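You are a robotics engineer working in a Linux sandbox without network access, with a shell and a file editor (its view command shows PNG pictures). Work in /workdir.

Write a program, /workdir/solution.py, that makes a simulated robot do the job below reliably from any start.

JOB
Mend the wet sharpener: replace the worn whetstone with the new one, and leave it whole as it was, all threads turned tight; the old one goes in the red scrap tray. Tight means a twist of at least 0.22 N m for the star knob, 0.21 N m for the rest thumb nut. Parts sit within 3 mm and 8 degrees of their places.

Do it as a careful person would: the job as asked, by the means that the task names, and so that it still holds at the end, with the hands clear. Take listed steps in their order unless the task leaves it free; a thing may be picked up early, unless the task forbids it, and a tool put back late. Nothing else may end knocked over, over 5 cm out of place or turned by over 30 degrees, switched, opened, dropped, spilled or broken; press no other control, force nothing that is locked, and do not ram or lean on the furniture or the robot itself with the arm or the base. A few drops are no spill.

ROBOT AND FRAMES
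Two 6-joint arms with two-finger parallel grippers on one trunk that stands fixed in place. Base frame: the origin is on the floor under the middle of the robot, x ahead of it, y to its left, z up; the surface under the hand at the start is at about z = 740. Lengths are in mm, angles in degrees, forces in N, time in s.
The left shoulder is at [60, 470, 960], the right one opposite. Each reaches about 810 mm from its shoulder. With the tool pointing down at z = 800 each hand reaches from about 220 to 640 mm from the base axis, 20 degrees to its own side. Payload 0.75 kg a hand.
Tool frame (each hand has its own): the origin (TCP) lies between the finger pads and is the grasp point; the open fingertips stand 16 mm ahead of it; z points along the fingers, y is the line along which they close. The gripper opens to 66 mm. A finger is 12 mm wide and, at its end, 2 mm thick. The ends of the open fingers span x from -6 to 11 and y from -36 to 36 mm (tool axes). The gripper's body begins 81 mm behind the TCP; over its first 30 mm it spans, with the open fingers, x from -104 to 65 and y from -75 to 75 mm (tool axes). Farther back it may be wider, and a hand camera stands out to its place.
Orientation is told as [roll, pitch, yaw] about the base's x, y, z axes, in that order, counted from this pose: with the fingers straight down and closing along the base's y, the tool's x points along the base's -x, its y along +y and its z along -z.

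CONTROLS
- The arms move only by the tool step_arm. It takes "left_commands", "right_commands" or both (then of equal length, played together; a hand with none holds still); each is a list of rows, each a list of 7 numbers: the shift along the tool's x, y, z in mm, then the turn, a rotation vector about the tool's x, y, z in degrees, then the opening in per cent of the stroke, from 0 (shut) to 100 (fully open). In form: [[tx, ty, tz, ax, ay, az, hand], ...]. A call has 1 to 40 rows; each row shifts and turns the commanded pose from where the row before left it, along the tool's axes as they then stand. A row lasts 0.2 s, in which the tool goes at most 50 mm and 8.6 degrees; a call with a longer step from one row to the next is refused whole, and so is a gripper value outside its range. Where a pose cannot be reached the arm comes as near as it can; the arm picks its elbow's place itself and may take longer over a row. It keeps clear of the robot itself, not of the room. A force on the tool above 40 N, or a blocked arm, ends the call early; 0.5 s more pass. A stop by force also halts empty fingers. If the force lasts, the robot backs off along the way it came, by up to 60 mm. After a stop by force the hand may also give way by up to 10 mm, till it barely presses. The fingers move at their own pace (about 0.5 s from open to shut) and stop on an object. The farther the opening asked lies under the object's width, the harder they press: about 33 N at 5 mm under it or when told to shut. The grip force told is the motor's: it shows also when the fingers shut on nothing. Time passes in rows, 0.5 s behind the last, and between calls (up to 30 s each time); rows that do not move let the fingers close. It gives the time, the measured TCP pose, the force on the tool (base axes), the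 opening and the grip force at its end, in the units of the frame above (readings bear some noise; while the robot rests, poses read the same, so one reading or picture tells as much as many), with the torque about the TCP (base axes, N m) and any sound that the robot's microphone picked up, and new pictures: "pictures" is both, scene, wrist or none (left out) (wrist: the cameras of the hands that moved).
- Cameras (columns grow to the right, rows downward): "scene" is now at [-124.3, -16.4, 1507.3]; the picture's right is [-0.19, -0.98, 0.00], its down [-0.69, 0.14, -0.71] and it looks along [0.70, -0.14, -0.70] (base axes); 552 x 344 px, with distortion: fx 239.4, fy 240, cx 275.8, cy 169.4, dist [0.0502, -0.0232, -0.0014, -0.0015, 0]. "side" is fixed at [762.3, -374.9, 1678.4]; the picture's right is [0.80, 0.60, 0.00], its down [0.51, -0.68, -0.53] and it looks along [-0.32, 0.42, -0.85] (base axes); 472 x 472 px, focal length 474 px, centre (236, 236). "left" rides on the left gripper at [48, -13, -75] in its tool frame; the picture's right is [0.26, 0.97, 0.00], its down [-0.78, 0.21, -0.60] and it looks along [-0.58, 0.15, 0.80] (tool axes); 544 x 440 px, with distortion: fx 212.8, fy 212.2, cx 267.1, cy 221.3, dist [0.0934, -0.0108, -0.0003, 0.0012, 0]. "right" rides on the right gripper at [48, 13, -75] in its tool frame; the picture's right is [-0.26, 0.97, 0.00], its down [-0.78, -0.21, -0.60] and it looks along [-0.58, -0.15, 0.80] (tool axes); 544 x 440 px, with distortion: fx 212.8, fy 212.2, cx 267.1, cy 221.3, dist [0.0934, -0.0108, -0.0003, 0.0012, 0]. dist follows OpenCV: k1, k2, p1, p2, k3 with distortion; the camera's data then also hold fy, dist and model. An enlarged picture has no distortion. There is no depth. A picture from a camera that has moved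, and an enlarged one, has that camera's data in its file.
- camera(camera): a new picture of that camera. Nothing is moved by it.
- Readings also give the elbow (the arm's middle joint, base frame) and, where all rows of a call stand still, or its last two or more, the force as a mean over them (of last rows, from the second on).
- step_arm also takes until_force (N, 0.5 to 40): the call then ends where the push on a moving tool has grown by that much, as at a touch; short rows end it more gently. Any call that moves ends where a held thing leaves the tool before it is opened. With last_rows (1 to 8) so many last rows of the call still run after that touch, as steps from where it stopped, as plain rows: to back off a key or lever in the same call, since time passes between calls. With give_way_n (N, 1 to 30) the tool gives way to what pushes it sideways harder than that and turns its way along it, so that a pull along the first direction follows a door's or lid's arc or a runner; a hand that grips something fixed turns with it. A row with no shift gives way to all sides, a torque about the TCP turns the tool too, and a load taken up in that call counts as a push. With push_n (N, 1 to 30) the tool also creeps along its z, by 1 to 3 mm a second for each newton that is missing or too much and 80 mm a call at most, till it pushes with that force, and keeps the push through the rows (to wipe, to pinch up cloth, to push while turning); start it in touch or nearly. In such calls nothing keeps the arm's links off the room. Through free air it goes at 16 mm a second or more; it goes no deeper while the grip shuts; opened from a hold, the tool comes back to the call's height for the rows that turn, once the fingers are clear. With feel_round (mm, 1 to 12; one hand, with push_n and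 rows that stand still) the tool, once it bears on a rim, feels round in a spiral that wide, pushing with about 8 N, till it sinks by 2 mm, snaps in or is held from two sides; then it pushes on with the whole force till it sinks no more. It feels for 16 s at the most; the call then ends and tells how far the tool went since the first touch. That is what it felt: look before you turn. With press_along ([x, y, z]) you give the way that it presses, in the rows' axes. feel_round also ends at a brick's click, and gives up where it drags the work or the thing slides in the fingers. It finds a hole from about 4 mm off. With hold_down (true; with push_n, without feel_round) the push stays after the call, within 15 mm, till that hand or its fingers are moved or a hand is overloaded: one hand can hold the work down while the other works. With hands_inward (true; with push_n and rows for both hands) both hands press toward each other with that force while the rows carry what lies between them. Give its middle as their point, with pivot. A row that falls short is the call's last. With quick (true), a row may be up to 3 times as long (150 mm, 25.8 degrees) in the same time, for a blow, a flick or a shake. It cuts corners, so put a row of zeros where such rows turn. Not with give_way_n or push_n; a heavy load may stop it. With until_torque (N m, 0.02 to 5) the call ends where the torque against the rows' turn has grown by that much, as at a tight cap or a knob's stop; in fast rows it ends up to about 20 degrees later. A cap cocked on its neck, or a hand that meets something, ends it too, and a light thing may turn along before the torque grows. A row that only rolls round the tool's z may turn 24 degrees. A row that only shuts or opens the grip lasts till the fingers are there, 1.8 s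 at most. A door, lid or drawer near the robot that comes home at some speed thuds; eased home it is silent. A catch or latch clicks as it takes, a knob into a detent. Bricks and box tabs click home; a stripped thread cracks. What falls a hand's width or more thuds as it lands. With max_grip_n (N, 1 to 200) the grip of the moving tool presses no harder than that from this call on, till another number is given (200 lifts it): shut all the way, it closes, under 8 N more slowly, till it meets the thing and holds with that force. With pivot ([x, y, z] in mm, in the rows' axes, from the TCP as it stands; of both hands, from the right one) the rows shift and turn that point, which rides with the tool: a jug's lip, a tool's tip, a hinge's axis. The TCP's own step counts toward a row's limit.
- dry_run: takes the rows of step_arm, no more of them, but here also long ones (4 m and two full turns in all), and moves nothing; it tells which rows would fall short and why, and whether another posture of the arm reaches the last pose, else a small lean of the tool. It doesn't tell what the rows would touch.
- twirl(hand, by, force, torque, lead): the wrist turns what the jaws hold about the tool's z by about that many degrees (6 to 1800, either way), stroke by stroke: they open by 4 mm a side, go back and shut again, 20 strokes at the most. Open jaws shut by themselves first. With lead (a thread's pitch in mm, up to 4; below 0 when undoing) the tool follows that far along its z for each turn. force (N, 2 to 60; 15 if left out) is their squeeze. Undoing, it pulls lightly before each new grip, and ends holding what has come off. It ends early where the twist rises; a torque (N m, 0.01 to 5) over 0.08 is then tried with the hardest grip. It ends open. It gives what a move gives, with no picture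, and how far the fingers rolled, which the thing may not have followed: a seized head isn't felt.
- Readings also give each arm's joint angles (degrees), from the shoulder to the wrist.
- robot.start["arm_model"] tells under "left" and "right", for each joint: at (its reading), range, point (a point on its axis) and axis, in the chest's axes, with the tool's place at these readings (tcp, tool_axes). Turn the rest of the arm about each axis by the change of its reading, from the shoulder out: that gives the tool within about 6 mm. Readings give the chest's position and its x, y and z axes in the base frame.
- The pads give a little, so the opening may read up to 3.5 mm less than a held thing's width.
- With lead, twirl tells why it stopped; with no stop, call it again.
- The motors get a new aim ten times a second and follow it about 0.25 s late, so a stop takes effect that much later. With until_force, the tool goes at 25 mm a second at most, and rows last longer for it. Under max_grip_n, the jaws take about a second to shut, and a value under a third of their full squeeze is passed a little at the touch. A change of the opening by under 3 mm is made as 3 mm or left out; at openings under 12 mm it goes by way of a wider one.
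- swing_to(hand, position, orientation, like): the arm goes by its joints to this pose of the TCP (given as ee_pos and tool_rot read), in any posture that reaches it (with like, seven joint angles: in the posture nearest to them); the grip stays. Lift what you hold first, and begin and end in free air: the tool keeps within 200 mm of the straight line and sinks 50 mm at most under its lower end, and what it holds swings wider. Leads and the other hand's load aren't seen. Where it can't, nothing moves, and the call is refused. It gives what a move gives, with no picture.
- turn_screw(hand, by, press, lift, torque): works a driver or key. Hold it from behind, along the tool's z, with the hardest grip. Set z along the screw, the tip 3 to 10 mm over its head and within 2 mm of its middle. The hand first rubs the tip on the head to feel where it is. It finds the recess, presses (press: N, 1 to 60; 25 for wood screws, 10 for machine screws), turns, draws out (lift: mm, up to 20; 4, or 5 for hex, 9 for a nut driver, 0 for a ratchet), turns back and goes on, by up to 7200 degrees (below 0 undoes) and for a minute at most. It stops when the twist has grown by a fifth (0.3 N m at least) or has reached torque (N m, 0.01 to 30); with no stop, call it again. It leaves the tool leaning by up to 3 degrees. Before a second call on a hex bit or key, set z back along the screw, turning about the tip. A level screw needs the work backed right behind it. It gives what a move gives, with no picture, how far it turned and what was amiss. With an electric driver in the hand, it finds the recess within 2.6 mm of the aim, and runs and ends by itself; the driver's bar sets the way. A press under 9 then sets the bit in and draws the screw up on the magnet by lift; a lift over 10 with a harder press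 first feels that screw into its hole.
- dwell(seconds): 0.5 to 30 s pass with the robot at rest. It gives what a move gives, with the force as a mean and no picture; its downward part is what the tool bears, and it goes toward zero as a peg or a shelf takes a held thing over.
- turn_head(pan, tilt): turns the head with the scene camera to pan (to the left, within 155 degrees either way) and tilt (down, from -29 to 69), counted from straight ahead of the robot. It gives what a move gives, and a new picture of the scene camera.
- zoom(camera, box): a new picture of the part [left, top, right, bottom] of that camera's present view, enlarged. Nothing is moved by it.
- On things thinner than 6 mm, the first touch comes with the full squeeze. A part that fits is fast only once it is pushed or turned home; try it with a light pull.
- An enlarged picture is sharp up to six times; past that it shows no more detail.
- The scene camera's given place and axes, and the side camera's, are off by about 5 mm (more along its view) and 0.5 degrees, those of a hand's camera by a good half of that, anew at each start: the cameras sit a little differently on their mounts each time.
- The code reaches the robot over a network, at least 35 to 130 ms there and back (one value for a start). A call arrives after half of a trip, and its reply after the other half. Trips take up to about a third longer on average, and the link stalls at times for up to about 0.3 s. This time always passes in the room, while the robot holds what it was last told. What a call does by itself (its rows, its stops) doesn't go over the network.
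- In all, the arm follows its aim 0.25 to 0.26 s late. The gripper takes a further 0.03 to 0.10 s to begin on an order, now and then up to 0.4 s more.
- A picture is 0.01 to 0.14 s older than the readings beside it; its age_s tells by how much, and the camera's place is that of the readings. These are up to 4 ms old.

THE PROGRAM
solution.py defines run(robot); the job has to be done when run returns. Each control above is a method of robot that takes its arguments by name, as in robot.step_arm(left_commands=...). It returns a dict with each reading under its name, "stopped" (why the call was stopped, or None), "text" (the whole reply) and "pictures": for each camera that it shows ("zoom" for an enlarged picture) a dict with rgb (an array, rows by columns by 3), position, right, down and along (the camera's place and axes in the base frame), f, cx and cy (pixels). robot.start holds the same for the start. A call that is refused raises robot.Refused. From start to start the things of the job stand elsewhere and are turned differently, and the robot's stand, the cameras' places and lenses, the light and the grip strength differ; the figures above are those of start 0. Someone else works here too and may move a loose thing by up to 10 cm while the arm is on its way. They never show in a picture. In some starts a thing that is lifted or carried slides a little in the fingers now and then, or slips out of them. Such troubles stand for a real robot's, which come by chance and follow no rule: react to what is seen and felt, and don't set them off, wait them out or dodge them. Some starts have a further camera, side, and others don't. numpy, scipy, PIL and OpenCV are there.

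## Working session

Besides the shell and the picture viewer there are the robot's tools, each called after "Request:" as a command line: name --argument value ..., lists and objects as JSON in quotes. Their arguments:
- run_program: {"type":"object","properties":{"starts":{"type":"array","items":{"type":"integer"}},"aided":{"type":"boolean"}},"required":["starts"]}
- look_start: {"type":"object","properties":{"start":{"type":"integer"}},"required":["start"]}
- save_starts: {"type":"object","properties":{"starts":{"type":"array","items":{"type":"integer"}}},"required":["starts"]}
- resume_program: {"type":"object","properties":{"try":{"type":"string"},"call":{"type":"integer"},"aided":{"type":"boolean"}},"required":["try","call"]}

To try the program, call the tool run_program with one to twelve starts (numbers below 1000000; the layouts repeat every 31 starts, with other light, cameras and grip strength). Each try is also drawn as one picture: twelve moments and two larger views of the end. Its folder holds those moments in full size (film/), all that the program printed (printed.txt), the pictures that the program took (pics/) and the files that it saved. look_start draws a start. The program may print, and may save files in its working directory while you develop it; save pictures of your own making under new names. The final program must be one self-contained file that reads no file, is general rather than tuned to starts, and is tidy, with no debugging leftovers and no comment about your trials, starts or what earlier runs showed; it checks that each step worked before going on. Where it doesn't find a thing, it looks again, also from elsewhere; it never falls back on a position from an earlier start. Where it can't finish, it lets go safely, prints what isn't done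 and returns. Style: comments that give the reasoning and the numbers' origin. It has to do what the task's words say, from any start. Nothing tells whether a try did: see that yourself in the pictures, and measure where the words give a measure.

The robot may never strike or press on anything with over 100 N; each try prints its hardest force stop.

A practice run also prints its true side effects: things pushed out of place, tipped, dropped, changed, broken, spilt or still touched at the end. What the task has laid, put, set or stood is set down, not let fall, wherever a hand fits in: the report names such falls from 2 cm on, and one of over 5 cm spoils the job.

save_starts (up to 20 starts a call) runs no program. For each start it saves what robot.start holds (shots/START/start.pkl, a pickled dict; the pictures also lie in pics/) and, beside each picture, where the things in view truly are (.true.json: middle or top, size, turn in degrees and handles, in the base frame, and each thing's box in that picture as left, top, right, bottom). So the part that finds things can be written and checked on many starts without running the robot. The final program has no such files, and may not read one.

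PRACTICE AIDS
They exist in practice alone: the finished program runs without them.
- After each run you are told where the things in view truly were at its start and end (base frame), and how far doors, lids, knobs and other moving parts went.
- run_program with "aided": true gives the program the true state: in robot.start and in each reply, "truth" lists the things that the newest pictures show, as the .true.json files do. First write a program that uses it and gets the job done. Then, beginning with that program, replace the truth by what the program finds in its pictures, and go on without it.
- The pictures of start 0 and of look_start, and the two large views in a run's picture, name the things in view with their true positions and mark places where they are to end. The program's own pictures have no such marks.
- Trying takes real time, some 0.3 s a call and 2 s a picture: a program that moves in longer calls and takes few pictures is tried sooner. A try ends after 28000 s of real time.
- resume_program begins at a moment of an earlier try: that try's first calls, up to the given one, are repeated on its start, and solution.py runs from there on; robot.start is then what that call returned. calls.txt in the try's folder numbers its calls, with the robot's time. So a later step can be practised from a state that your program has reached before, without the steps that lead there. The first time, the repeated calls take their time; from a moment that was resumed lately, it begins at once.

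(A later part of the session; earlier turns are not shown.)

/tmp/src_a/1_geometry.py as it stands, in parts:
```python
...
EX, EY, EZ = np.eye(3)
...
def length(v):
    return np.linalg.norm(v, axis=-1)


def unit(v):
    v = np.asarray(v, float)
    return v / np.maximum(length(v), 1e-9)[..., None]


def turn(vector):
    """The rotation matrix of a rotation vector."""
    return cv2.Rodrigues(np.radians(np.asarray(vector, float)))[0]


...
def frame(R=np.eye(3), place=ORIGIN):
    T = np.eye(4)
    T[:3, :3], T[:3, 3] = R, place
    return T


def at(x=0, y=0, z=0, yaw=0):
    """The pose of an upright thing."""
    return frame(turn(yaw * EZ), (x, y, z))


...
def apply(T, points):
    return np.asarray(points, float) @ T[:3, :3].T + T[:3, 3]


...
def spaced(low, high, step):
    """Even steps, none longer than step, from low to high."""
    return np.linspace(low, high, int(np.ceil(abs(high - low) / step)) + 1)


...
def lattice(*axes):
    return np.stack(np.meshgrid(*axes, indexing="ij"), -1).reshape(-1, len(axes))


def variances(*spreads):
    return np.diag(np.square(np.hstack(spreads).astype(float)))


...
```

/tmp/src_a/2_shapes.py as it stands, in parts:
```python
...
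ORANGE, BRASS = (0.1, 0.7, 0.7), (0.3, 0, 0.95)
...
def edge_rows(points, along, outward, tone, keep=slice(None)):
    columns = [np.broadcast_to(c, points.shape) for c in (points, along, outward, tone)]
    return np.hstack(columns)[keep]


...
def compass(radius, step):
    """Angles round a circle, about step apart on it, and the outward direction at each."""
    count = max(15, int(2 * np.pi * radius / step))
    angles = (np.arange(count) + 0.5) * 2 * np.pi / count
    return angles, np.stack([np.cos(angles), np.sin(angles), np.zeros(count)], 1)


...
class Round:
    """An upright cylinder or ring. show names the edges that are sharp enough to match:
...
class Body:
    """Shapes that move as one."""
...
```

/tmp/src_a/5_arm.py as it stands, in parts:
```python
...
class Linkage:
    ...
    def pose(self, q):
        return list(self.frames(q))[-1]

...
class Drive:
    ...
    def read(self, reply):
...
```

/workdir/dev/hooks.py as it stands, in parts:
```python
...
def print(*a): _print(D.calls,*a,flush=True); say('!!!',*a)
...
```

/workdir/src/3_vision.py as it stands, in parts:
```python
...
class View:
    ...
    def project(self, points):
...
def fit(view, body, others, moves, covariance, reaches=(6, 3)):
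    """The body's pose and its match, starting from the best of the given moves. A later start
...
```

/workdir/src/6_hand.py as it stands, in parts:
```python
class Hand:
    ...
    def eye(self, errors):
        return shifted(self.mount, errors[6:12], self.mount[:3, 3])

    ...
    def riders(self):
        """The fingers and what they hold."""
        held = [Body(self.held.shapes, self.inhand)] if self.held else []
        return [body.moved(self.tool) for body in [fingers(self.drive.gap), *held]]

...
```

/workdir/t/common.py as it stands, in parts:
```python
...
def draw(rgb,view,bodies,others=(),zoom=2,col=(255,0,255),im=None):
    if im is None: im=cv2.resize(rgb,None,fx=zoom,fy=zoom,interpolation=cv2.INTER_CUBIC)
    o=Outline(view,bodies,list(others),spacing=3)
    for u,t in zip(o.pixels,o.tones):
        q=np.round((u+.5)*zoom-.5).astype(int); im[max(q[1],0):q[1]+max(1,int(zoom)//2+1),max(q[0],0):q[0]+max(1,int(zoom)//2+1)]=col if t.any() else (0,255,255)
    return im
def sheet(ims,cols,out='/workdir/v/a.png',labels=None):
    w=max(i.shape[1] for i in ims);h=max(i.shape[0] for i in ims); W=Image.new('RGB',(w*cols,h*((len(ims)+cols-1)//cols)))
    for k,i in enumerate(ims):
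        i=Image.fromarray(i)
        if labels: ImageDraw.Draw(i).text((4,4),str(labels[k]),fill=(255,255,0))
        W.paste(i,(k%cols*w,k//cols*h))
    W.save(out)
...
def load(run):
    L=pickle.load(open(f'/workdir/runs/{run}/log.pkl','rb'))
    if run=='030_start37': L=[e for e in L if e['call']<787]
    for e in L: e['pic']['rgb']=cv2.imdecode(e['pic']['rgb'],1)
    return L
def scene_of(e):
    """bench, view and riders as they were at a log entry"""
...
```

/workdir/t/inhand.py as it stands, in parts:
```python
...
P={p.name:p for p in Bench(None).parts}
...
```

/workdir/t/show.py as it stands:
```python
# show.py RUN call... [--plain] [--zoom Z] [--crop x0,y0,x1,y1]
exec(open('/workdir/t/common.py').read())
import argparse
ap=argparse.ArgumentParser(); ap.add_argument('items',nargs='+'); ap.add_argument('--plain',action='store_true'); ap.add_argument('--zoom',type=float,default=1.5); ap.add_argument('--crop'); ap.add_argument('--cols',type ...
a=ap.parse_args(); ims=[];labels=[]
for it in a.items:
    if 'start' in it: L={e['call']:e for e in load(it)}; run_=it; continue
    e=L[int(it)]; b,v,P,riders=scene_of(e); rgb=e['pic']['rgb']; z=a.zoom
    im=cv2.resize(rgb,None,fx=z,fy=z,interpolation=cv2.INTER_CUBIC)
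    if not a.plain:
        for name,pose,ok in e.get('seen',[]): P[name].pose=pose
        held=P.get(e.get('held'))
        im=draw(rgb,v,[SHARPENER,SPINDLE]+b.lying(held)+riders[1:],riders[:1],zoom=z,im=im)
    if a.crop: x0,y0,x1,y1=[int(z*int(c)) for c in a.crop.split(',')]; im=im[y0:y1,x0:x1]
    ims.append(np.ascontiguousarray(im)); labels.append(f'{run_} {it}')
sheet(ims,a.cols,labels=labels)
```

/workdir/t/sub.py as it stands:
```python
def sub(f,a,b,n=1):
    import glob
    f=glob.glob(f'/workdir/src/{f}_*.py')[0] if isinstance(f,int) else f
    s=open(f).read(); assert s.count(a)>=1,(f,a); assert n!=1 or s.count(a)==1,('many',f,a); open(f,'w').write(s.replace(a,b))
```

```bash
cd /workdir && cat src/1_*.py src/2_*.py src/3_*.py
```

```text
"""Replace the worn whetstone of the wet sharpener with the new one.

The sharpener comes apart from the top: drip feeder, two thumb nuts, tool rest, star knob and
flange are laid on its board, the worn stone goes into the tray, and the new stone and the other
parts go back in reverse order, as the leaflet shows.

The fits leave one or two millimetres, and the arms' readings are off by far more than that. So
all places come from the cameras: outline models of the sharpener and its parts are matched to the
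edges in the pictures. The match of the sharpener calibrates the hand that took the picture; the
match of a part tells where it lies, or how it sits between the fingers.

Lengths are in mm, angles in degrees, forces in N and torques in N m. A pose is a 4 x 4 matrix,
and is given in the sharpener's frame unless said otherwise: the origin lies on the board's top
under the spindle, x points to the drip feeder, y to the left and z up.
"""
from collections import namedtuple
from functools import lru_cache

import cv2
import numpy as np
from scipy.linalg import block_diag
from scipy.spatial import ConvexHull


class Trouble(Exception):
    """A step went wrong in a way that a fresh attempt may put right."""


class GiveUp(Exception):
    """The job cannot be carried on."""


# ------------------------------------------------------------------------------------- geometry

EX, EY, EZ = np.eye(3)
ORIGIN = np.zeros(3)
DOWN = np.diag([-1.0, 1.0, -1.0])       # the tool's axes at roll, pitch and yaw zero


def length(v):
    return np.linalg.norm(v, axis=-1)


def unit(v):
    v = np.asarray(v, float)
    return v / np.maximum(length(v), 1e-9)[..., None]


def turn(vector):
    """The rotation matrix of a rotation vector."""
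    return cv2.Rodrigues(np.radians(np.asarray(vector, float)))[0]


def turn_vector(R):
    """The rotation vector of a rotation matrix."""
    skew = np.array([R[2, 1] - R[1, 2], R[0, 2] - R[2, 0], R[1, 0] - R[0, 1]]) / 2
    return unit(skew) * np.degrees(np.arctan2(length(skew), (np.trace(R) - 1) / 2))


def frame(R=np.eye(3), place=ORIGIN):
    T = np.eye(4)
    T[:3, :3], T[:3, 3] = R, place
    return T


def at(x=0, y=0, z=0, yaw=0):
    """The pose of an upright thing."""
    return frame(turn(yaw * EZ), (x, y, z))


def down(place, yaw=0, pitch=0):
    """The pose of a tool that points down; pitch leans the hand to its camera's side."""
    return frame(turn(yaw * EZ) @ turn(-pitch * EY) @ DOWN, place)


def up(T, by):
    return at(z=by) @ T


def inverse(T):
    return frame(T[:3, :3].T, -T[:3, :3].T @ T[:3, 3])


def apply(T, points):
    return np.asarray(points, float) @ T[:3, :3].T + T[:3, 3]


def shifted(T, change, pivot):
    """T, shifted by change[:3] and turned about the pivot by change[3:]."""
    R = turn(change[3:])
    return frame(R, pivot + change[:3] - R @ pivot) @ T


def offset(T, reference, point=ORIGIN):
    """The shift (of a point that rides with the pose) and the turn from the reference to T."""
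    return np.r_[apply(T, point) - apply(reference, point),
                 turn_vector(T[:3, :3] @ reference[:3, :3].T)]


def heading(v):
    return np.degrees(np.arctan2(v[1], v[0]))


def upright(T):
    return at(*T[:3, 3], heading(T[:, 0]))


def tilt(T):
    return np.degrees(np.arccos(min(1.0, abs(T[2, 2]))))


def spaced(low, high, step):
    """Even steps, none longer than step, from low to high."""
    return np.linspace(low, high, int(np.ceil(abs(high - low) / step)) + 1)


def eased(count):
    """Shares of a way, slow at both ends, with no step longer than one in count."""
    return (1 - np.cos(np.linspace(0, np.pi, int(count * np.pi / 2) + 2)[1:])) / 2


def lattice(*axes):
    return np.stack(np.meshgrid(*axes, indexing="ij"), -1).reshape(-1, len(axes))


def variances(*spreads):
    return np.diag(np.square(np.hstack(spreads).astype(float)))


def kalman(state, covariance, slope, residual, noise):
    """A state and its covariance after a measurement that differs by residual."""
    gain = covariance @ slope.T @ np.linalg.inv(slope @ covariance @ slope.T + noise)
    return state + gain @ residual, covariance - gain @ slope @ covariance


# --------------------------------------------------------------------------------------- shapes
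# A shape tells which of its edges face an eye, which lines of sight it blocks and which ground it
# covers. Edges are rows of 12 numbers: a point, the edge's direction, the outward direction and
# a tone, which is how the shape's colour differs from its background's (a direction in Lab).
# Going by colour differences rather than colours makes the match indifferent to light and cast.

ANY = (0, 0, 0)
DARK, BRIGHT = (-1, 0, 0), (1, 0, 0)
GREEN, BLUE, RED = (0, -1, 0), (0, 0, -1), (0, 0.9, 0.45)
ORANGE, BRASS = (0.1, 0.7, 0.7), (0.3, 0, 0.95)
BLACK_ON_GREEN = (-0.7, 0.7, 0)


def edge_rows(points, along, outward, tone, keep=slice(None)):
    columns = [np.broadcast_to(c, points.shape) for c in (points, along, outward, tone)]
    return np.hstack(columns)[keep]


def straight_edge(a, b, outward, tone, step):
    count = max(4, int(length(b - a) / step))
    shares = (np.arange(count) + 0.5) / count
    return edge_rows(a + shares[:, None] * (b - a), unit(b - a), outward, tone)


def compass(radius, step):
    """Angles round a circle, about step apart on it, and the outward direction at each."""
    count = max(15, int(2 * np.pi * radius / step))
    angles = (np.arange(count) + 0.5) * 2 * np.pi / count
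    return angles, np.stack([np.cos(angles), np.sin(angles), np.zeros(count)], 1)


def slab_span(eye, sights, low, high):
    """The shares of the lines of sight at which they enter and leave the range low to high."""
    sights = np.where(np.abs(sights) < 1e-9, 1e-9, sights)
    a, b = (low - eye) / sights, (high - eye) / sights
    return np.minimum(a, b), np.maximum(a, b)


def tube_span(eye, sights, radius):
    """As slab_span, for an endless tube round the z axis."""
    square = length(sights[:, :2]) ** 2 + 1e-12
    middle = -(sights[:, :2] @ eye[:2]) / square
    room = middle ** 2 - (eye[:2] @ eye[:2] - radius ** 2) / square
    half = np.sqrt(np.maximum(room, 0))
    return np.where(room > 0, middle - half, 9.0), np.where(room > 0, middle + half, -9.0)


class Round:
    """An upright cylinder or ring. show names the edges that are sharp enough to match:
    top, far (the top's far half), foot, side, bore and floor (the bore's lower end)."""

    def __init__(self, radius, z, place=(0, 0), bore=0, tone=ANY, show=""):
        self.radius, self.bore, self.tone, self.show = radius, bore, tone, show.split()
        self.bottom, self.top = z
        self.axis = np.array([*place, 0.0])
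        self.middle = self.axis + self.top * EZ

    def edges(self, eye, step):
        eye = eye - self.axis
        for name in self.show:
            if name == "side":
                yield from self.sides(eye, step)
                continue
            radius, sign = (self.bore, -1) if name in ("bore", "floor") else (self.radius, 1)
            _, out = compass(radius, step)
            rim, along = self.axis + radius * out, np.cross(EZ, out)
            facing = sign * (out @ eye - radius) > 0
            if name in ("foot", "floor"):
                yield edge_rows(rim + self.bottom * EZ, along, -EZ, self.tone, facing)
            else:
                # Where the wall faces the eye, the top borders on the shape's own colour.
                tone = np.where(facing[:, None], 0, self.tone)
                keep = ~facing if name == "far" else slice(None)
                yield edge_rows(rim + self.top * EZ, along, sign * out, tone, keep)

    def sides(self, eye, step):
        distance = length(eye[:2])
        if distance > 1.3 * self.radius:
            for sign in (-1, 1):
                angle = np.arctan2(eye[1], eye[0]) + sign * np.arccos(self.radius / distance)
                out = np.array([np.cos(angle), np.sin(angle), 0])
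                foot = self.axis + self.radius * out
                yield straight_edge(foot + (self.bottom + 0.5) * EZ, foot + (self.top - 0.5) * EZ,
                                    out, self.tone, step)

    def hides(self, eye, sights, grow):
        eye = eye - self.axis
        a, b = slab_span(eye[2], sights[:, 2], self.bottom - grow, self.top + grow)
        c, d = tube_span(eye, sights, self.radius + grow)
        enter, leave = np.maximum(np.maximum(a, c), 0), np.minimum(np.minimum(b, d), 1)
        if not self.bore:
            return enter < leave
        c, d = tube_span(eye, sights, self.bore - grow)
        return (enter < leave) & ((enter < c) | (d < leave))

    def covers(self, points):
        distance = np.hypot(points[:, 0] - self.axis[0], points[:, 1] - self.axis[1])
        return (distance <= self.radius) & (distance >= self.bore)


class Star(Round):
    """An upright prism whose radius swells five times round by the height of its lobes."""

    def __init__(self, radius, lobe, z, tone):
        super().__init__(radius, z, tone=tone)
        self.lobe = lobe

    def edges(self, eye, step):
        angles, out = compass(self.radius, step)
        radius = (self.radius + self.lobe * np.cos(5 * angles))[:, None]
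        swell = (-5 * self.lobe * np.sin(5 * angles))[:, None]
        rim, along = radius * out, unit(radius * np.cross(EZ, out) + swell * out)
        normal = np.cross(along, EZ)
        facing = (normal * (eye - rim)).sum(1) > 0
        yield edge_rows(rim + self.top * EZ, along, normal, self.tone, ~facing)
        yield edge_rows(rim + self.bottom * EZ, along, -EZ, self.tone, facing)

    def hides(self, eye, sights, grow):
        # The shape's own edges (grow < 0) can only be hidden by its core.
        core = Round(self.radius + np.sign(grow) * self.lobe, (self.bottom, self.top))
        return core.hides(eye, sights, grow)


class Spot:
    """A flat round patch that differs in tone from what surrounds it."""

    def __init__(self, radius, z, tone, place=(0, 0)):
        self.radius, self.top, self.tone, self.middle = radius, z, tone, np.array([*place, z])

    def edges(self, eye, step):
        _, out = compass(self.radius, step)
        yield edge_rows(self.middle + self.radius * out, np.cross(EZ, out), out, self.tone)

    def hides(self, eye, sights, grow):
        return np.zeros(len(sights), bool)

    def covers(self, points):
        return np.zeros(len(points), bool)


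class Block:
    """A box with edges rounded by soft; with a wall, it is open at the top. show names the edges to
    match: top, side and foot on the outline, and with crease also between two faces in view."""

    def __init__(self, x, y, z, soft=0, wall=np.inf, tone=ANY, show=""):
        self.low, self.high = np.array([x, y, z], float).T
        self.soft, self.wall, self.tone, self.show = soft, wall, tone, show.split()
        self.middle, self.top = (self.low + self.high) / 2, z[1]

    def edges(self, eye, step):
        half = (self.high - self.low) / 2 - self.soft
        for axis in range(3):
            along, across, over = np.roll(np.eye(3), -axis, 0)
            for u, v in ((a * across, b * over) for a in (-1, 1) for b in (-1, 1)):
                if ("foot", "side", "top")[int((u + v)[2]) + 1] in self.show:
                    middle, run = self.middle + (u + v) * half, along * half
                    for normal, outward, tone in self.rims(eye - middle, u, v):
                        rim = middle + self.soft * normal
                        yield straight_edge(rim - run, rim + run, outward, tone, step)

    def rims(self, eye, u, v):
        """How the rounded edge between the faces that look along u and v shows to the eye."""
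        a, b = eye @ u, eye @ v
        if min(a, b) > self.soft:
            if "crease" in self.show:
                yield unit(u + v), u, ANY
            return
        graze = np.arccos(min(1.0, self.soft / max(np.hypot(a, b), 1e-9)))
        for angle in (np.arctan2(b, a) - graze, np.arctan2(b, a) + graze):
            if np.cos(angle) > 0 and np.sin(angle) > 0:
                normal = np.cos(angle) * u + np.sin(angle) * v
                yield normal, normal, self.tone

    def hides(self, eye, sights, grow):
        inset = 0.42 * self.soft - grow         # 1 - 1 / sqrt(3): inside the rounded corners
        enter, leave = slab_span(eye, sights, self.low + inset, self.high - inset)
        enter, leave = np.maximum(enter.max(1), 0), leave.min(1)
        # An open box hides only what lies beyond it.
        return (enter < np.minimum(leave, 1)) & (np.isinf(self.wall) | (leave < 1))

    def covers(self, points):
        depth = np.minimum(points[:, :2] - self.low[:2], self.high[:2] - points[:, :2]).min(1)
        return (depth >= 0) & (depth <= self.wall)


class Hull:
    """A dark convex body, with some lines on it to match."""

    def __init__(self, corners, lines=()):
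        self.middle, self.lines = np.mean(corners, 0), lines
        self.planes = ConvexHull(corners).equations

    def edges(self, eye, step):
        for a, b in self.lines:
            normal = unit(np.cross(b - a, eye - a))
            yield straight_edge(a, b, normal * np.sign(normal @ (a - self.middle)), DARK, step)

    def hides(self, eye, sights, grow):
        height = self.planes[:, :3] @ eye + self.planes[:, 3] - grow
        slope = sights @ self.planes[:, :3].T
        crossing = -height / np.where(np.abs(slope) < 1e-9, 1e-9, slope)
        return np.where(slope < 0, crossing, 0).max(1) < np.where(slope >= 0, crossing, 1).min(1)


class Body:
    """Shapes that move as one."""

    def __init__(self, shapes, pose=np.eye(4)):
        self.shapes, self.pose = shapes, pose

    def moved(self, move):
        return Body(self.shapes, move @ self.pose)


class Relief:
    """A map of how high things stand on and round the board. The hands always come straight
    from above, so a hand that clears this map also has a free way there and back."""

    CELL = 2.0
    X, Y = spaced(-300, 400, CELL), spaced(-640, 640, CELL)

    def __init__(self, bodies, margin):
        """Everything counts as wider by the margin."""
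        maps = [self.chart(tuple(b.shapes), *b.pose[:3, 3], heading(b.pose[:, 0])) for b in bodies]
        size = 2 * int(round(margin / self.CELL)) + 1
        disc = cv2.getStructuringElement(cv2.MORPH_ELLIPSE, (size, size))
        self.heights = cv2.dilate(np.max(maps, 0), disc)

    @staticmethod
    @lru_cache(32)
    def chart(shapes, x, y, z, yaw):
        local = apply(inverse(at(x, y, 0, yaw)), lattice(Relief.X, Relief.Y, [0]))
        tops = [np.where(shape.covers(local), shape.top + z, TABLE) for shape in shapes]
        return np.float32(np.max(tops, 0)).reshape(len(Relief.X), len(Relief.Y))

    def under(self, points):
        cells = np.rint((points[:, :2] - (self.X[0], self.Y[0])) / self.CELL).astype(int)
        return self.heights[tuple(np.clip(cells, 0, np.subtract(self.heights.shape, 1)).T)]

    def clearance(self, points):
        return (points[:, 2] - self.under(points)).min()


# --------------------------------------------------------------------------------------- vision

# move: the rigid correction of the bodies; share, count: the edge points that found an edge in
# the picture; covariance: of the correction.
Match = namedtuple("Match", "move share count covariance")
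SWELL = 0.5


class View:
    """A picture with its camera. told is the camera's pose in the base frame as the robot gives
    it; pose is the best knowledge of it."""

    def __init__(self, picture):
        # The power lifts the shadows, in which the hand's own work mostly lies.
        rgb = (np.ascontiguousarray(picture["rgb"], np.float32) / 255) ** 0.7
        self.lab = cv2.cvtColor(cv2.GaussianBlur(rgb, (0, 0), 0.7), cv2.COLOR_RGB2Lab)
        self.size = np.array(rgb.shape[1::-1])
        self.focal = np.array([picture["f"], picture.get("fy", picture["f"])])
        self.centre = np.array([picture["cx"], picture["cy"]]) - 0.5    # counts from pixel middles
        self.distortion = picture.get("dist", np.zeros(5))
        u, _, v = np.linalg.svd(np.transpose([picture[k] for k in ("right", "down", "along")]))
        self.pose = self.told = frame(u @ v, picture["position"])

    @property
    def eye(self):
        return self.pose[:3, 3]

    def pixel_size(self, point):
        return length(point - self.eye) / self.focal[0]

    def project(self, points):
        local = (points - self.eye) @ self.pose[:3, :3]
        depth = np.maximum(local[..., 2], 1e-3)
        x, y = local[..., 0] / depth, local[..., 1] / depth
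        square = np.minimum(x * x + y * y, 4.0)     # the lens polynomial folds back farther out
        k1, k2, p1, p2, k3 = self.distortion
        radial = 1 + square * (k1 + square * (k2 + square * k3))
        u = x * radial + 2 * p1 * x * y + p2 * (square + 2 * x * x)
        v = y * radial + 2 * p2 * x * y + p1 * (square + 2 * y * y)
        return np.stack([u, v], -1) * self.focal + self.centre

    def shows(self, points):
        pixels = self.project(points)
        ahead = unit(points - self.eye) @ self.pose[:3, 2] > 0.45
        return ahead & ((pixels > 3) & (pixels < self.size - 4)).all(-1)

    def gradients(self, blur):
        """The colour step across and down the picture, scaled to the height of a sharp edge."""
        lab = cv2.GaussianBlur(self.lab, (0, 0), blur)
        return [cv2.Sobel(lab, -1, *order) / 8 * 2.5 * blur for order in ((1, 0), (0, 1))]


def hidden(eye, points, bodies, grow, short):
    """Which points lie behind the bodies, were these larger by grow. The last stretch (short) of
    each line of sight is left out, so that a thing doesn't hide what it merely touches."""
    sights = points - eye - short * unit(points - eye)
    result = np.zeros(len(points), bool)
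    for body in bodies:
        local_eye, local_sights = apply(inverse(body.pose), eye), sights @ body.pose[:3, :3]
        for shape in body.shapes:
            result |= shape.hides(local_eye, local_sights, grow)
    return result


class Outline:
    """Points on the edges that the bodies show to a camera, some pixels (spacing) apart, each
    with its tone and with the outward normal of its edge in the picture. With others given, it
    holds only the points that are in the picture and not behind those."""

    def __init__(self, view, bodies, others=None, spacing=4.0):
        rows = [np.zeros((0, 12))]
        for body in bodies:
            eye, R = apply(inverse(body.pose), view.eye), body.pose[:3, :3]
            for shape in body.shapes:
                step = spacing * view.pixel_size(apply(body.pose, shape.middle))
                rows += [np.hstack([apply(body.pose, e[:, :3]), e[:, 3:6] @ R.T, e[:, 6:9] @ R.T,
                                    e[:, 9:]]) for e in shape.edges(eye, step)]
        rows = np.vstack(rows)
        if others is not None:
            rows = rows[view.shows(rows[:, :3])]
            rows = rows[~hidden(view.eye, rows[:, :3], others, 0.7, 5)]
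        rows = rows[~hidden(view.eye, rows[:, :3], bodies, -0.25, 0.3)]
        self.points, along, outward, self.tones = np.split(rows, 4, axis=1)
        self.pixels = view.project(self.points)
        self.tangents = unit(view.project(self.points + 0.1 * along) - self.pixels)
        normals = self.tangents[:, ::-1] * (1, -1)
        outward = view.project(self.points + 0.1 * outward) - self.pixels
        self.normals = normals * np.where((outward * normals).sum(1) < 0, -1, 1)[:, None]

    def contrast(self, steps):
        """How well the colour steps from outside to inside agree with the points' tones."""
        toned = np.maximum((steps * self.tones).sum(-1), 0)
        return np.where(self.tones.any(1), toned, length(steps))

    def nearby_edges(self, view, reach):
        """The four strongest edges within reach (pixels) of each point: their distance along the
        normal, and a weight that is a half for a step of 6 in Lab. Steps under 2.5 are grain."""
        distances = np.arange(-reach - 2, reach + 2.1, 0.5)
        line = self.pixels + distances[:, None, None] * self.normals
        colours = np.mean([sample(view.lab, line + aside * self.tangents)
                           for aside in (-1.2, 0, 1.2)], 0)
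        profile = self.contrast(colours[:-4] - colours[4:]).T
        before, middle, after = profile[:, :-2], profile[:, 1:-1], profile[:, 2:]
        height = np.where((middle > before) & (middle >= after) & (middle > 2.5), middle, 0)
        bend = np.minimum(before - 2 * middle + after, -1e-6)
        peak = np.where(height > 0, distances[3:-3] + 0.25 * (before - after) / bend, 0)
        best = np.argsort(-height, 1)[:, :4]
        peak, height = np.take_along_axis(peak, best, 1), np.take_along_axis(height, best, 1)
        return peak, height / (height + 6)

    def sway(self, view, pivot):
        """How far each point moves along its normal per mm of shift and per degree of turn."""
        shifts = np.transpose([((view.project(self.points + 0.01 * axis) - self.pixels)
                                * self.normals).sum(1) / 0.01 for axis in np.eye(3)])
        return np.hstack([shifts, np.radians(np.cross(self.points - pivot, shifts))])

    def scores(self, view, gradients, placings):
        """For each placing of all the points: how well the picture's edges run through them."""
        right, below = (sample(g, view.project(placings), cv2.BORDER_CONSTANT) for g in gradients)
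        across = -right * self.normals[:, :1] - below * self.normals[:, 1:]
        along = length(right * self.tangents[:, :1] + below * self.tangents[:, 1:])
        # An edge of any tone is met by chance more often, so it counts half.
        strength = self.contrast(across) * np.where(self.tones.any(1), 1, 0.5)
        strength = np.maximum(strength - along, 0)
        # Edges that run alike say the same, so each direction counts as much as any other.
        weights = 1 / (np.abs(self.normals @ self.normals.T) ** 16).sum(1)
        return strength / (strength + 8) @ weights / weights.sum()


def sample(image, pixels, border=cv2.BORDER_REPLICATE):
    pixels = np.clip(pixels, -9, 9999).astype(np.float32)
    return cv2.remap(image, pixels[..., 0], pixels[..., 1], cv2.INTER_LINEAR, borderMode=border)


def match(view, bodies, others, pivot, covariance, reaches, move=np.eye(4)):
    """Move the bodies, as far as the covariance (of shift and turn about the pivot) makes likely,
    so that their outline lies on the picture's edges. Each point pulls toward the edges near it,
    ever more narrowly, so that shadows and strange edges lose their hold."""
    # Blur and glints make a thing look larger or smaller by half a pixel or so. This is a seventh
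    # unknown, so that it isn't taken for distance.
    prior = np.linalg.inv(block_diag(covariance, SWELL ** 2))
    for reach in reaches:
        outline = Outline(view, [body.moved(move) for body in bodies], others)
        if len(outline.points) < 8:
            return Match(np.eye(4), 0, 0, covariance)
        distances, weights = outline.nearby_edges(view, reach)
        sway = np.column_stack([outline.sway(view, apply(move, pivot)), np.ones(len(weights))])
        change, pull_home = np.zeros(7), -prior[:, :6] @ offset(move, np.eye(4), pivot)
        for width in np.geomspace(reach / 2, 0.7, 7):
            near = weights * np.exp(-0.5 * ((distances - (sway @ change)[:, None]) / width) ** 2)
            # 0.15 stands for "none of these edges"; neighbours err alike, so four count as one.
            near /= (near.sum(1, keepdims=True) + 0.15) * 4 * width ** 2
            information = sway.T * near.sum(1) @ sway + prior
            change = np.linalg.solve(information, sway.T @ (near * distances).sum(1) + pull_home)
        move = shifted(move, change[:6], apply(move, pivot))
    found = ((np.abs(distances - (sway @ change)[:, None]) < 1.2) & (weights > 0)).any(1)
    return Match(move, found.mean(), found.sum(), np.linalg.inv(information)[:6, :6])


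def best_moves(view, bodies, others, moves, blur):
    """Of the given rigid moves, the eight that lay the bodies' outline best on the picture, best
    first. Moves that lay it within 7 pixels of a better one lead to the same match."""
    outline = Outline(view, bodies, others, spacing=6)
    if len(moves) == 1 or not len(outline.points):
        return [np.eye(4)]
    moves, best = np.array(moves), []
    placings = outline.points @ moves[:, :3, :3].transpose(0, 2, 1) + moves[:, None, :3, 3]
    scores, pixels = outline.scores(view, view.gradients(blur), placings), view.project(placings)
    while len(best) < 8 and scores.max() >= 0:
        best.append(moves[scores.argmax()])
        scores[length(pixels - pixels[scores.argmax()]).max(1) < 7] = -1
    return best


def fit(view, body, others, moves, covariance, reaches=(6, 3)):
    """The body's pose and its match, starting from the best of the given moves. A later start
    has to end better than an earlier one by more points than chance would give it."""
    found = None
    for start in best_moves(view, [body], others, moves, 1.5):
        trial = match(view, [body], others, body.pose[:3, 3], covariance, reaches, start)
        if found is None or trial.count > found.count + 3:
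            found = trial
    return found.move @ body.pose, found


def aim_camera(view, bodies, others, span, covariance):
    """Correct the view's pose by bodies whose places are known. The camera may be turned by up
    to span degrees from where it is believed to point."""
    if span:
        sweep = spaced(-span, span, span / 7)
        turns = lattice(sweep, sweep, sweep[3:-3:2]) @ view.pose[:3, :3].T
        moves = [shifted(np.eye(4), np.r_[ORIGIN, vector], view.eye) for vector in turns]
        view.pose = inverse(best_moves(view, bodies, others, moves, 2.2)[0]) @ view.pose
    found = match(view, bodies, others, view.eye, covariance, (8, 4, 3) if span else (6, 3))
    view.pose = inverse(found.move) @ view.pose
    return found


def likely_poses(view, shapes, centre, span, yaws, support):
    """The best few upright poses for the shapes within span (in x and y) of the centre, best
    first. support gives the height at which they would stand at each place."""
    pixel, gradients, found = view.pixel_size(centre), view.gradients(1.4), []
    # The outline changes with the line of sight, so the area is split in tiles of 60 pixels.
    tiles = np.ceil(np.multiply(span, (2, 2)) / (60 * pixel))
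    half = span / tiles
    shifts = lattice(*(spaced(-h, h, 2.5 * pixel) for h in half), [0])
    for tile in lattice(*((2 * np.arange(n) + 1 - n) * h for n, h in zip(tiles, half)), [0]):
        places = centre + tile + shifts
        places[:, 2] = support(places)
        if not view.shows(places).any():
            continue
        middle = np.median(places, 0)
        for yaw in yaws:
            outline = Outline(view, [Body(shapes, at(*middle, yaw))], spacing=5)
            scores = outline.scores(view, gradients, outline.points + (places - middle)[:, None])
            found.append((scores.max(), at(*places[scores.argmax()], yaw)))
    return [pose for _, pose in sorted(found, key=lambda pair: -pair[0])[:6]]
```

```bash
cd /workdir && cat t/common.py; python3 t/show.py 031_start63 721 725 733 748 --plain --zoom 1.4
```

```text
import sys,pickle,json,time,glob,os
sys.dont_write_bytecode=True
exec(''.join(open(f).read() for f in sorted(glob.glob('/workdir/src/[1-8]_*.py'))))
from PIL import Image,ImageDraw
np.set_printoptions(precision=2,suppress=True,linewidth=200)
def draw(rgb,view,bodies,others=(),zoom=2,col=(255,0,255),im=None):
    if im is None: im=cv2.resize(rgb,None,fx=zoom,fy=zoom,interpolation=cv2.INTER_CUBIC)
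    o=Outline(view,bodies,list(others),spacing=3)
    for u,t in zip(o.pixels,o.tones):
        q=np.round((u+.5)*zoom-.5).astype(int); im[max(q[1],0):q[1]+max(1,int(zoom)//2+1),max(q[0],0):q[0]+max(1,int(zoom)//2+1)]=col if t.any() else (0,255,255)
    return im
def sheet(ims,cols,out='/workdir/v/a.png',labels=None):
    w=max(i.shape[1] for i in ims);h=max(i.shape[0] for i in ims); W=Image.new('RGB',(w*cols,h*((len(ims)+cols-1)//cols)))
    for k,i in enumerate(ims):
        i=Image.fromarray(i)
        if labels: ImageDraw.Draw(i).text((4,4),str(labels[k]),fill=(255,255,0))
        W.paste(i,(k%cols*w,k//cols*h))
    W.save(out)
def start(n):
    s=pickle.load(open(f'/workdir/shots/{n}/start.pkl','rb')); T=json.load(open(f'/workdir/shots/{n}/pics/000_side.true.json'))['things']
    c=[t for t in T if t['name']=='stone flange'][0]['centre']; return s,np.array([c[0],c[1],752.])
class Fake:
    Refused=KeyError
    def __init__(s,start): s.start=start
def load(run):
    L=pickle.load(open(f'/workdir/runs/{run}/log.pkl','rb'))
    if run=='030_start37': L=[e for e in L if e['call']<787]
    for e in L: e['pic']['rgb']=cv2.imdecode(e['pic']['rgb'],1)
    return L
def scene_of(e):
    """bench, view and riders as they were at a log entry"""
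    b=Bench(None)
    for p in b.parts: p.pose,p.untouched=e['parts'][p.name]
    v=View(e['pic']); v.pose=e['pose']; P={p.name:p for p in b.parts}; riders=[]
    if 'tool' in e:
        riders=[fingers(e['gap']).moved(e['tool'])]
        if e['held']: riders.append(Body(P[e['held']].shapes,e['tool']@e.get('inhand2',e['inhand'])))
    return b,v,P,riders
def job_at(run,step):
    s=pickle.load(open(f'/workdir/runs/{run}/ck{step}.pkl','rb')); job=Job(Fake(s['start'])); b=job.bench
    b.__dict__.update(s['bench']); b.scene=View.__new__(View); b.scene.__dict__.update(s['scene'])
    for p,(pose,u) in zip(b.parts,s['parts']): p.pose,p.untouched=pose,u
    for h,(a,d) in zip(job.hands,s['hands']): h.__dict__.update(a); h.drive.__dict__.update(d)
    job.hand=None if s['hand'] is None else job.hands[s['hand']]; return job
```

View /workdir/v/a.png

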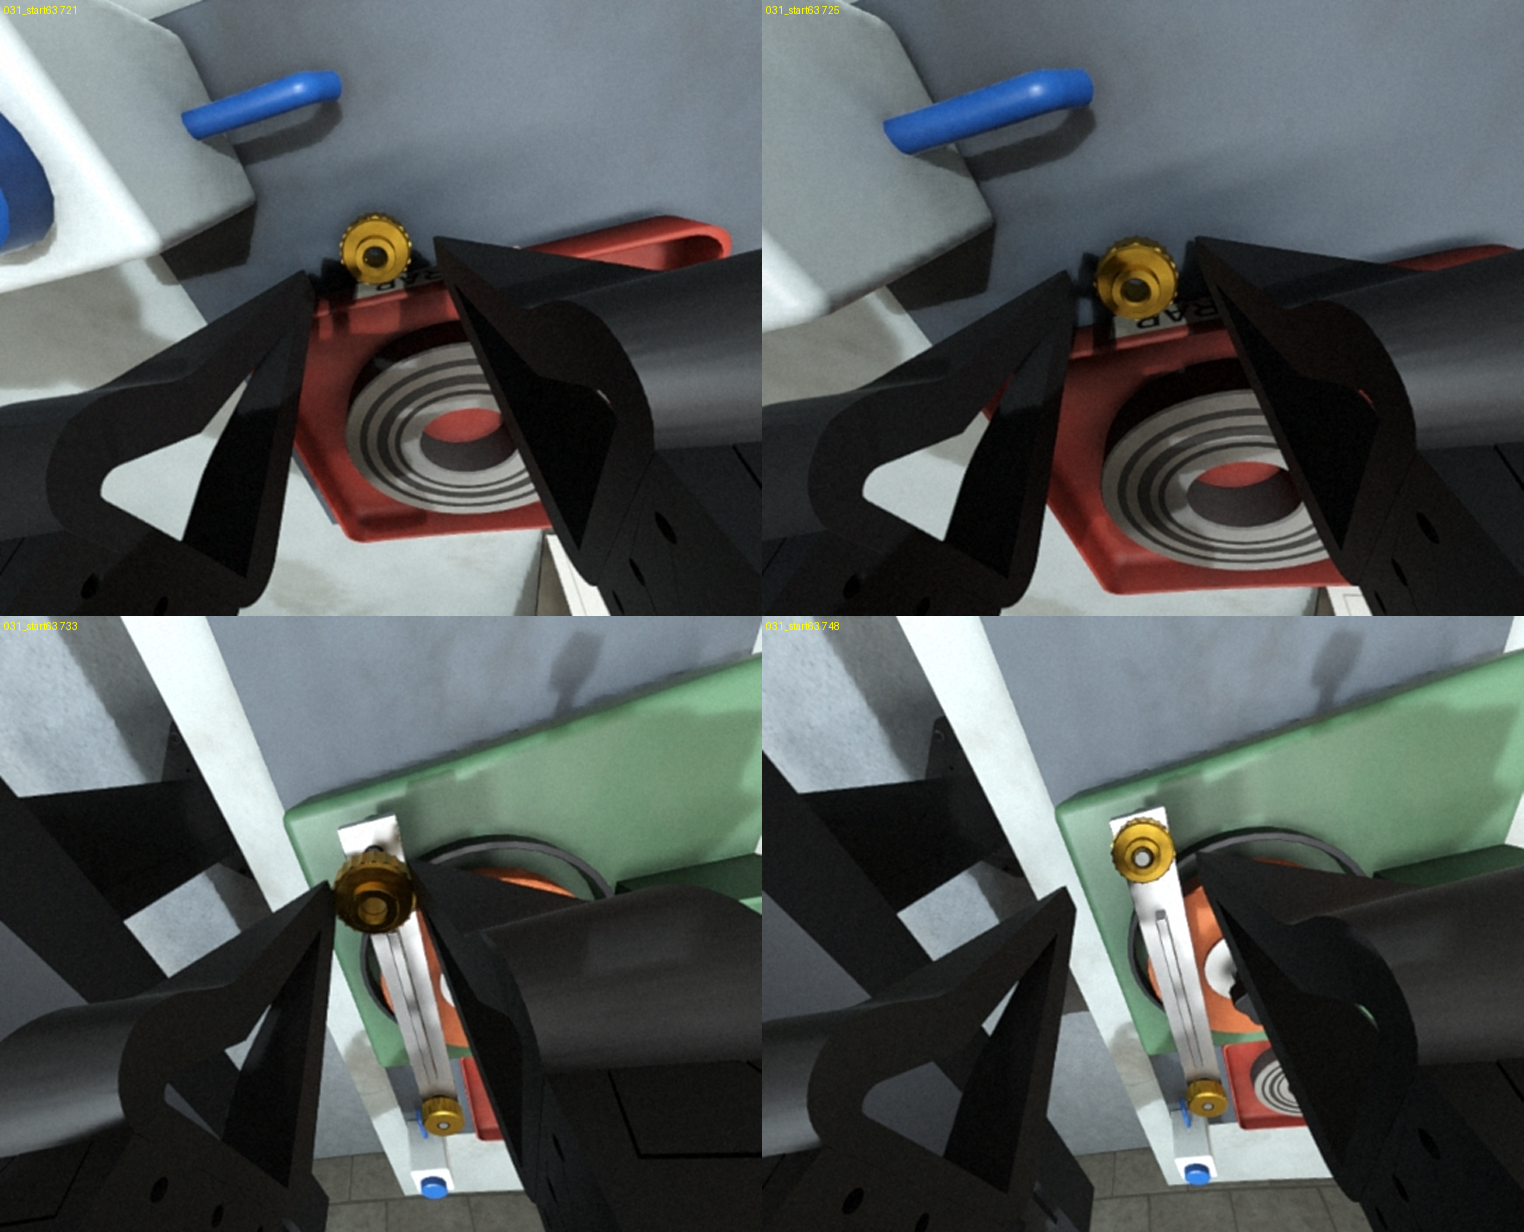

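```bash
cd /workdir && python3 - <<'E'
exec(open('t/common.py').read())
L={e['call']:e for e in load('031_start63')}; ims=[];lab=[]
for c in (707,718,721,725,733,737,748,756):
    e=L[c]; b,v,P,riders=scene_of(e)
    T=[t for t in e['truth'] if t['name']=='rest thumb nut' and 'centre' in t]
    cs=[np.array(t['centre'])-e['origin'] for t in T]
    p=P['left thumb nut'].pose[:3,3] if not e['held'] else (e['tool']@e['inhand'])[:3,3]
    ce=min(cs,key=lambda x:length(x-p)); u=v.project(ce).astype(int); print(c,ce,[ (t['size'],t['tilt']) for t in T])
    im=e['pic']['rgb'][u[1]-40:u[1]+40,u[0]-40:u[0]+40]
    ims.append(cv2.resize(((im/255.)**.7*255).astype(np.uint8),None,fx=4.5,fy=4.5,interpolation=cv2.INTER_CUBIC)); lab.append(c)
sheet(ims,4,labels=lab)
E
cp v/a.png v/b.png; python3 t/show.py 031_start64 416 418 --zoom 1.4
```

```text
707 [ -91. -272.    8.] [([29.0, 29.0, 16.0], 0), ([29.0, 29.0, 16.0], 0)]
718 [ -37. -296.    8.] [([29.0, 29.0, 16.0], 180), ([29.0, 29.0, 16.0], 0)]
721 [ -37. -296.    8.] [([29.0, 29.0, 16.0], 180), ([29.0, 29.0, 16.0], 0)]
725 [ -37. -296.    8.] [([29.0, 29.0, 16.0], 180), ([29.0, 29.0, 16.0], 0)]
733 [-46.  93. 160.] [([29.0, 29.0, 16.0], 175), ([29.0, 29.0, 16.0], 0)]
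737 [-46.  93. 152.] [([29.0, 29.0, 16.0], 175), ([29.0, 29.0, 16.0], 0)]
748 [-47.  96. 129.] [([29.0, 29.0, 16.0], 180), ([29.0, 29.0, 16.0], 0)]
756 [-47.  96. 129.] [([29.0, 29.0, 16.0], 180), ([29.0, 29.0, 16.0], 0)]
```

View /workdir/v/b.png

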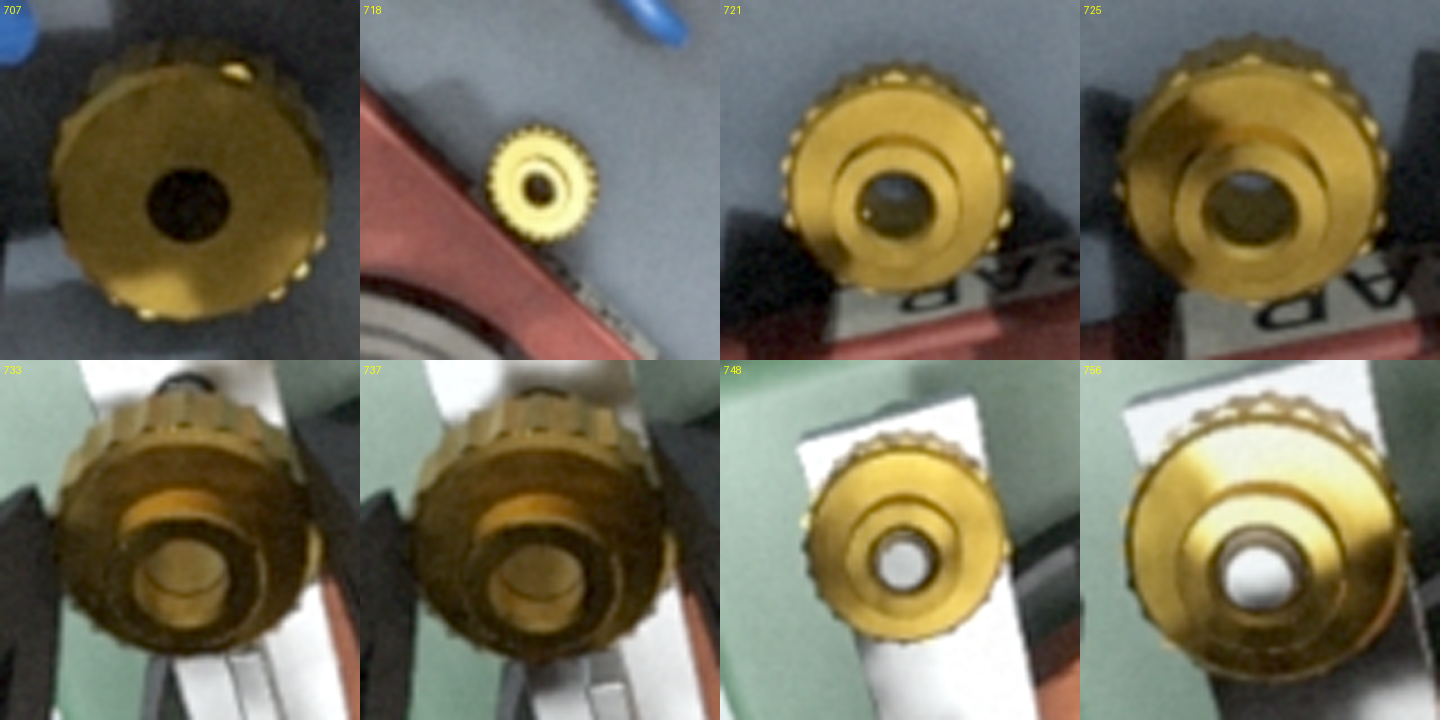

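View /workdir/v/a.png

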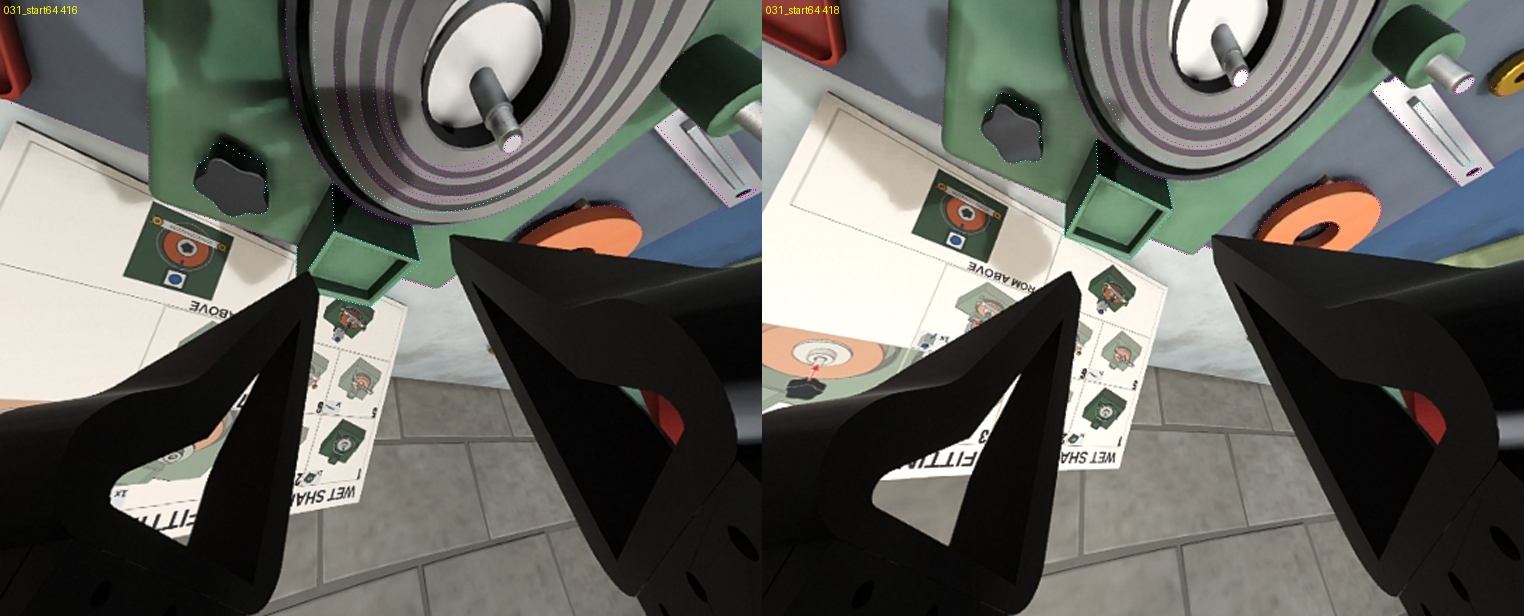

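```bash
cd /workdir && cp -r src src_031 && python3 - <<'E'
exec(open('t/sub.py').read())
sub(2,'''class Round:
    """An upright cylinder or ring. show names the edges that are sharp enough to match:
    top, far (the top's far half), foot, side, bore and floor (the bore's lower end)."""
''','''class Round:
    """A cylinder or ring round z. show names the edges that are sharp enough to match: top (all
    of that rim), far, foot and side (the upper rim, the lower one and the wall, where they are on
    the outline), bore and floor (the bore's upper and lower end)."""
''')
sub(2,'''            _, out = compass(radius, step)
            rim, along = self.axis + radius * out, np.cross(EZ, out)
            facing = sign * (out @ eye - radius) > 0
            if name in ("foot", "floor"):
                yield edge_rows(rim + self.bottom * EZ, along, -EZ, self.tone, facing)
            else:
                # Where the wall faces the eye, the top borders on the shape's own colour.
                tone = np.where(facing[:, None], 0, self.tone)
                keep = ~facing if name == "far" else slice(None)
                yield edge_rows(rim + self.top * EZ, along, sign * out, tone, keep)
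''','''            _, out = compass(radius, step)
            yield self.rim(eye, name, radius * out, sign * out)

    def rim(self, eye, name, ring, normals):
        """A rim is on the outline where either its wall or its face is turned to the eye."""
        z, face = (self.bottom, -EZ) if name in ("foot", "floor") else (self.top, EZ)
        points = ring + z * EZ
        outlined = ((normals * (eye - points)).sum(1) > 0) != ((eye - points) @ face > 0)
        return edge_rows(self.axis + points, np.cross(EZ, normals), normals + face,
                         np.outer(outlined, self.tone), outlined | (name in ("top", "bore")))
''')
sub(2,'''    """An upright prism whose radius swells five times round by the height of its lobes."""''','''    """A prism whose radius swells five times round by the height of its lobes."""''')
sub(2,'''        rim, along = radius * out, unit(radius * np.cross(EZ, out) + swell * out)
        normal = np.cross(along, EZ)
        facing = (normal * (eye - rim)).sum(1) > 0
        yield edge_rows(rim + self.top * EZ, along, normal, self.tone, ~facing)
        yield edge_rows(rim + self.bottom * EZ, along, -EZ, self.tone, facing)
''','''        for name in ("far", "foot"):
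            yield self.rim(eye, name, radius * out, unit(radius * out - swell * np.cross(EZ, out)))
''')
E
cat > /tmp/m1.py <<'E'
exec(open('/workdir/t/common.py').read())
L={e['call']:e for e in load('031_start63')}; ims=[];lab=[]
shapes=[Round(13.6,(5.5,16),bore=4.2,tone=BRASS,show="far side foot"),Round(13,(15,16),bore=4.2,show="bore"),Round(7,(0,5.5),bore=4.7,show="foot floor")]
for c in (703,707,721,725,733,748,752,756):
    e=L[c]; b,v,P,riders=scene_of(e)
    T=[t for t in e['truth'] if t['name']=='rest thumb nut' and 'centre' in t]
    p=P['left thumb nut'].pose[:3,3] if not e['held'] else (e['tool']@e['inhand'])[:3,3]
    t=min(T,key=lambda t:length(np.array(t['centre'])-e['origin']-p)); ce=np.array(t['centre'])-e['origin']
    pose=frame(turn((180 if t['tilt']>90 else 0)*EY),ce)@at(z=-8)
    pose,f=fit(v,Body(shapes,pose),riders[:1],[at(*s) for s in lattice(spaced(-3,3,1),spaced(-3,3,1),[0])],variances(3,3,.3,1,1,.1)); print(c,f.share,f.count,apply(pose,(0,0,8))-ce)
    u=v.project(ce).astype(int); Z=4.5
    im=((e['pic']['rgb']/255.)**.7*255).astype(np.uint8); im=draw(im,v,[Body(shapes,pose)],zoom=Z)
    ims.append(np.ascontiguousarray(im[int((u[1]-40)*Z):int((u[1]+40)*Z),int((u[0]-40)*Z):int((u[0]+40)*Z)])); lab.append(c)
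sheet(ims,4,labels=lab)
E
python3 /tmp/m1.py
```

```text
703 0.8333333333333334 55 [-1.4  -0.48  0.07]
707 0.8108108108108109 60 [-1.77 -0.46  0.1 ]
721 0.6875 44 [ 0.22 -1.37  0.06]
725 0.676056338028169 48 [-0.05 -1.14  0.09]
733 0.46153846153846156 30 [ 0.36  0.77 -0.05]
748 0.6666666666666666 40 [ 0.16  0.63 -0.01]
752 0.7611940298507462 51 [ 0.45 -0.66  0.03]
756 0.782051282051282 61 [ 0.4  -0.95  0.06]
```

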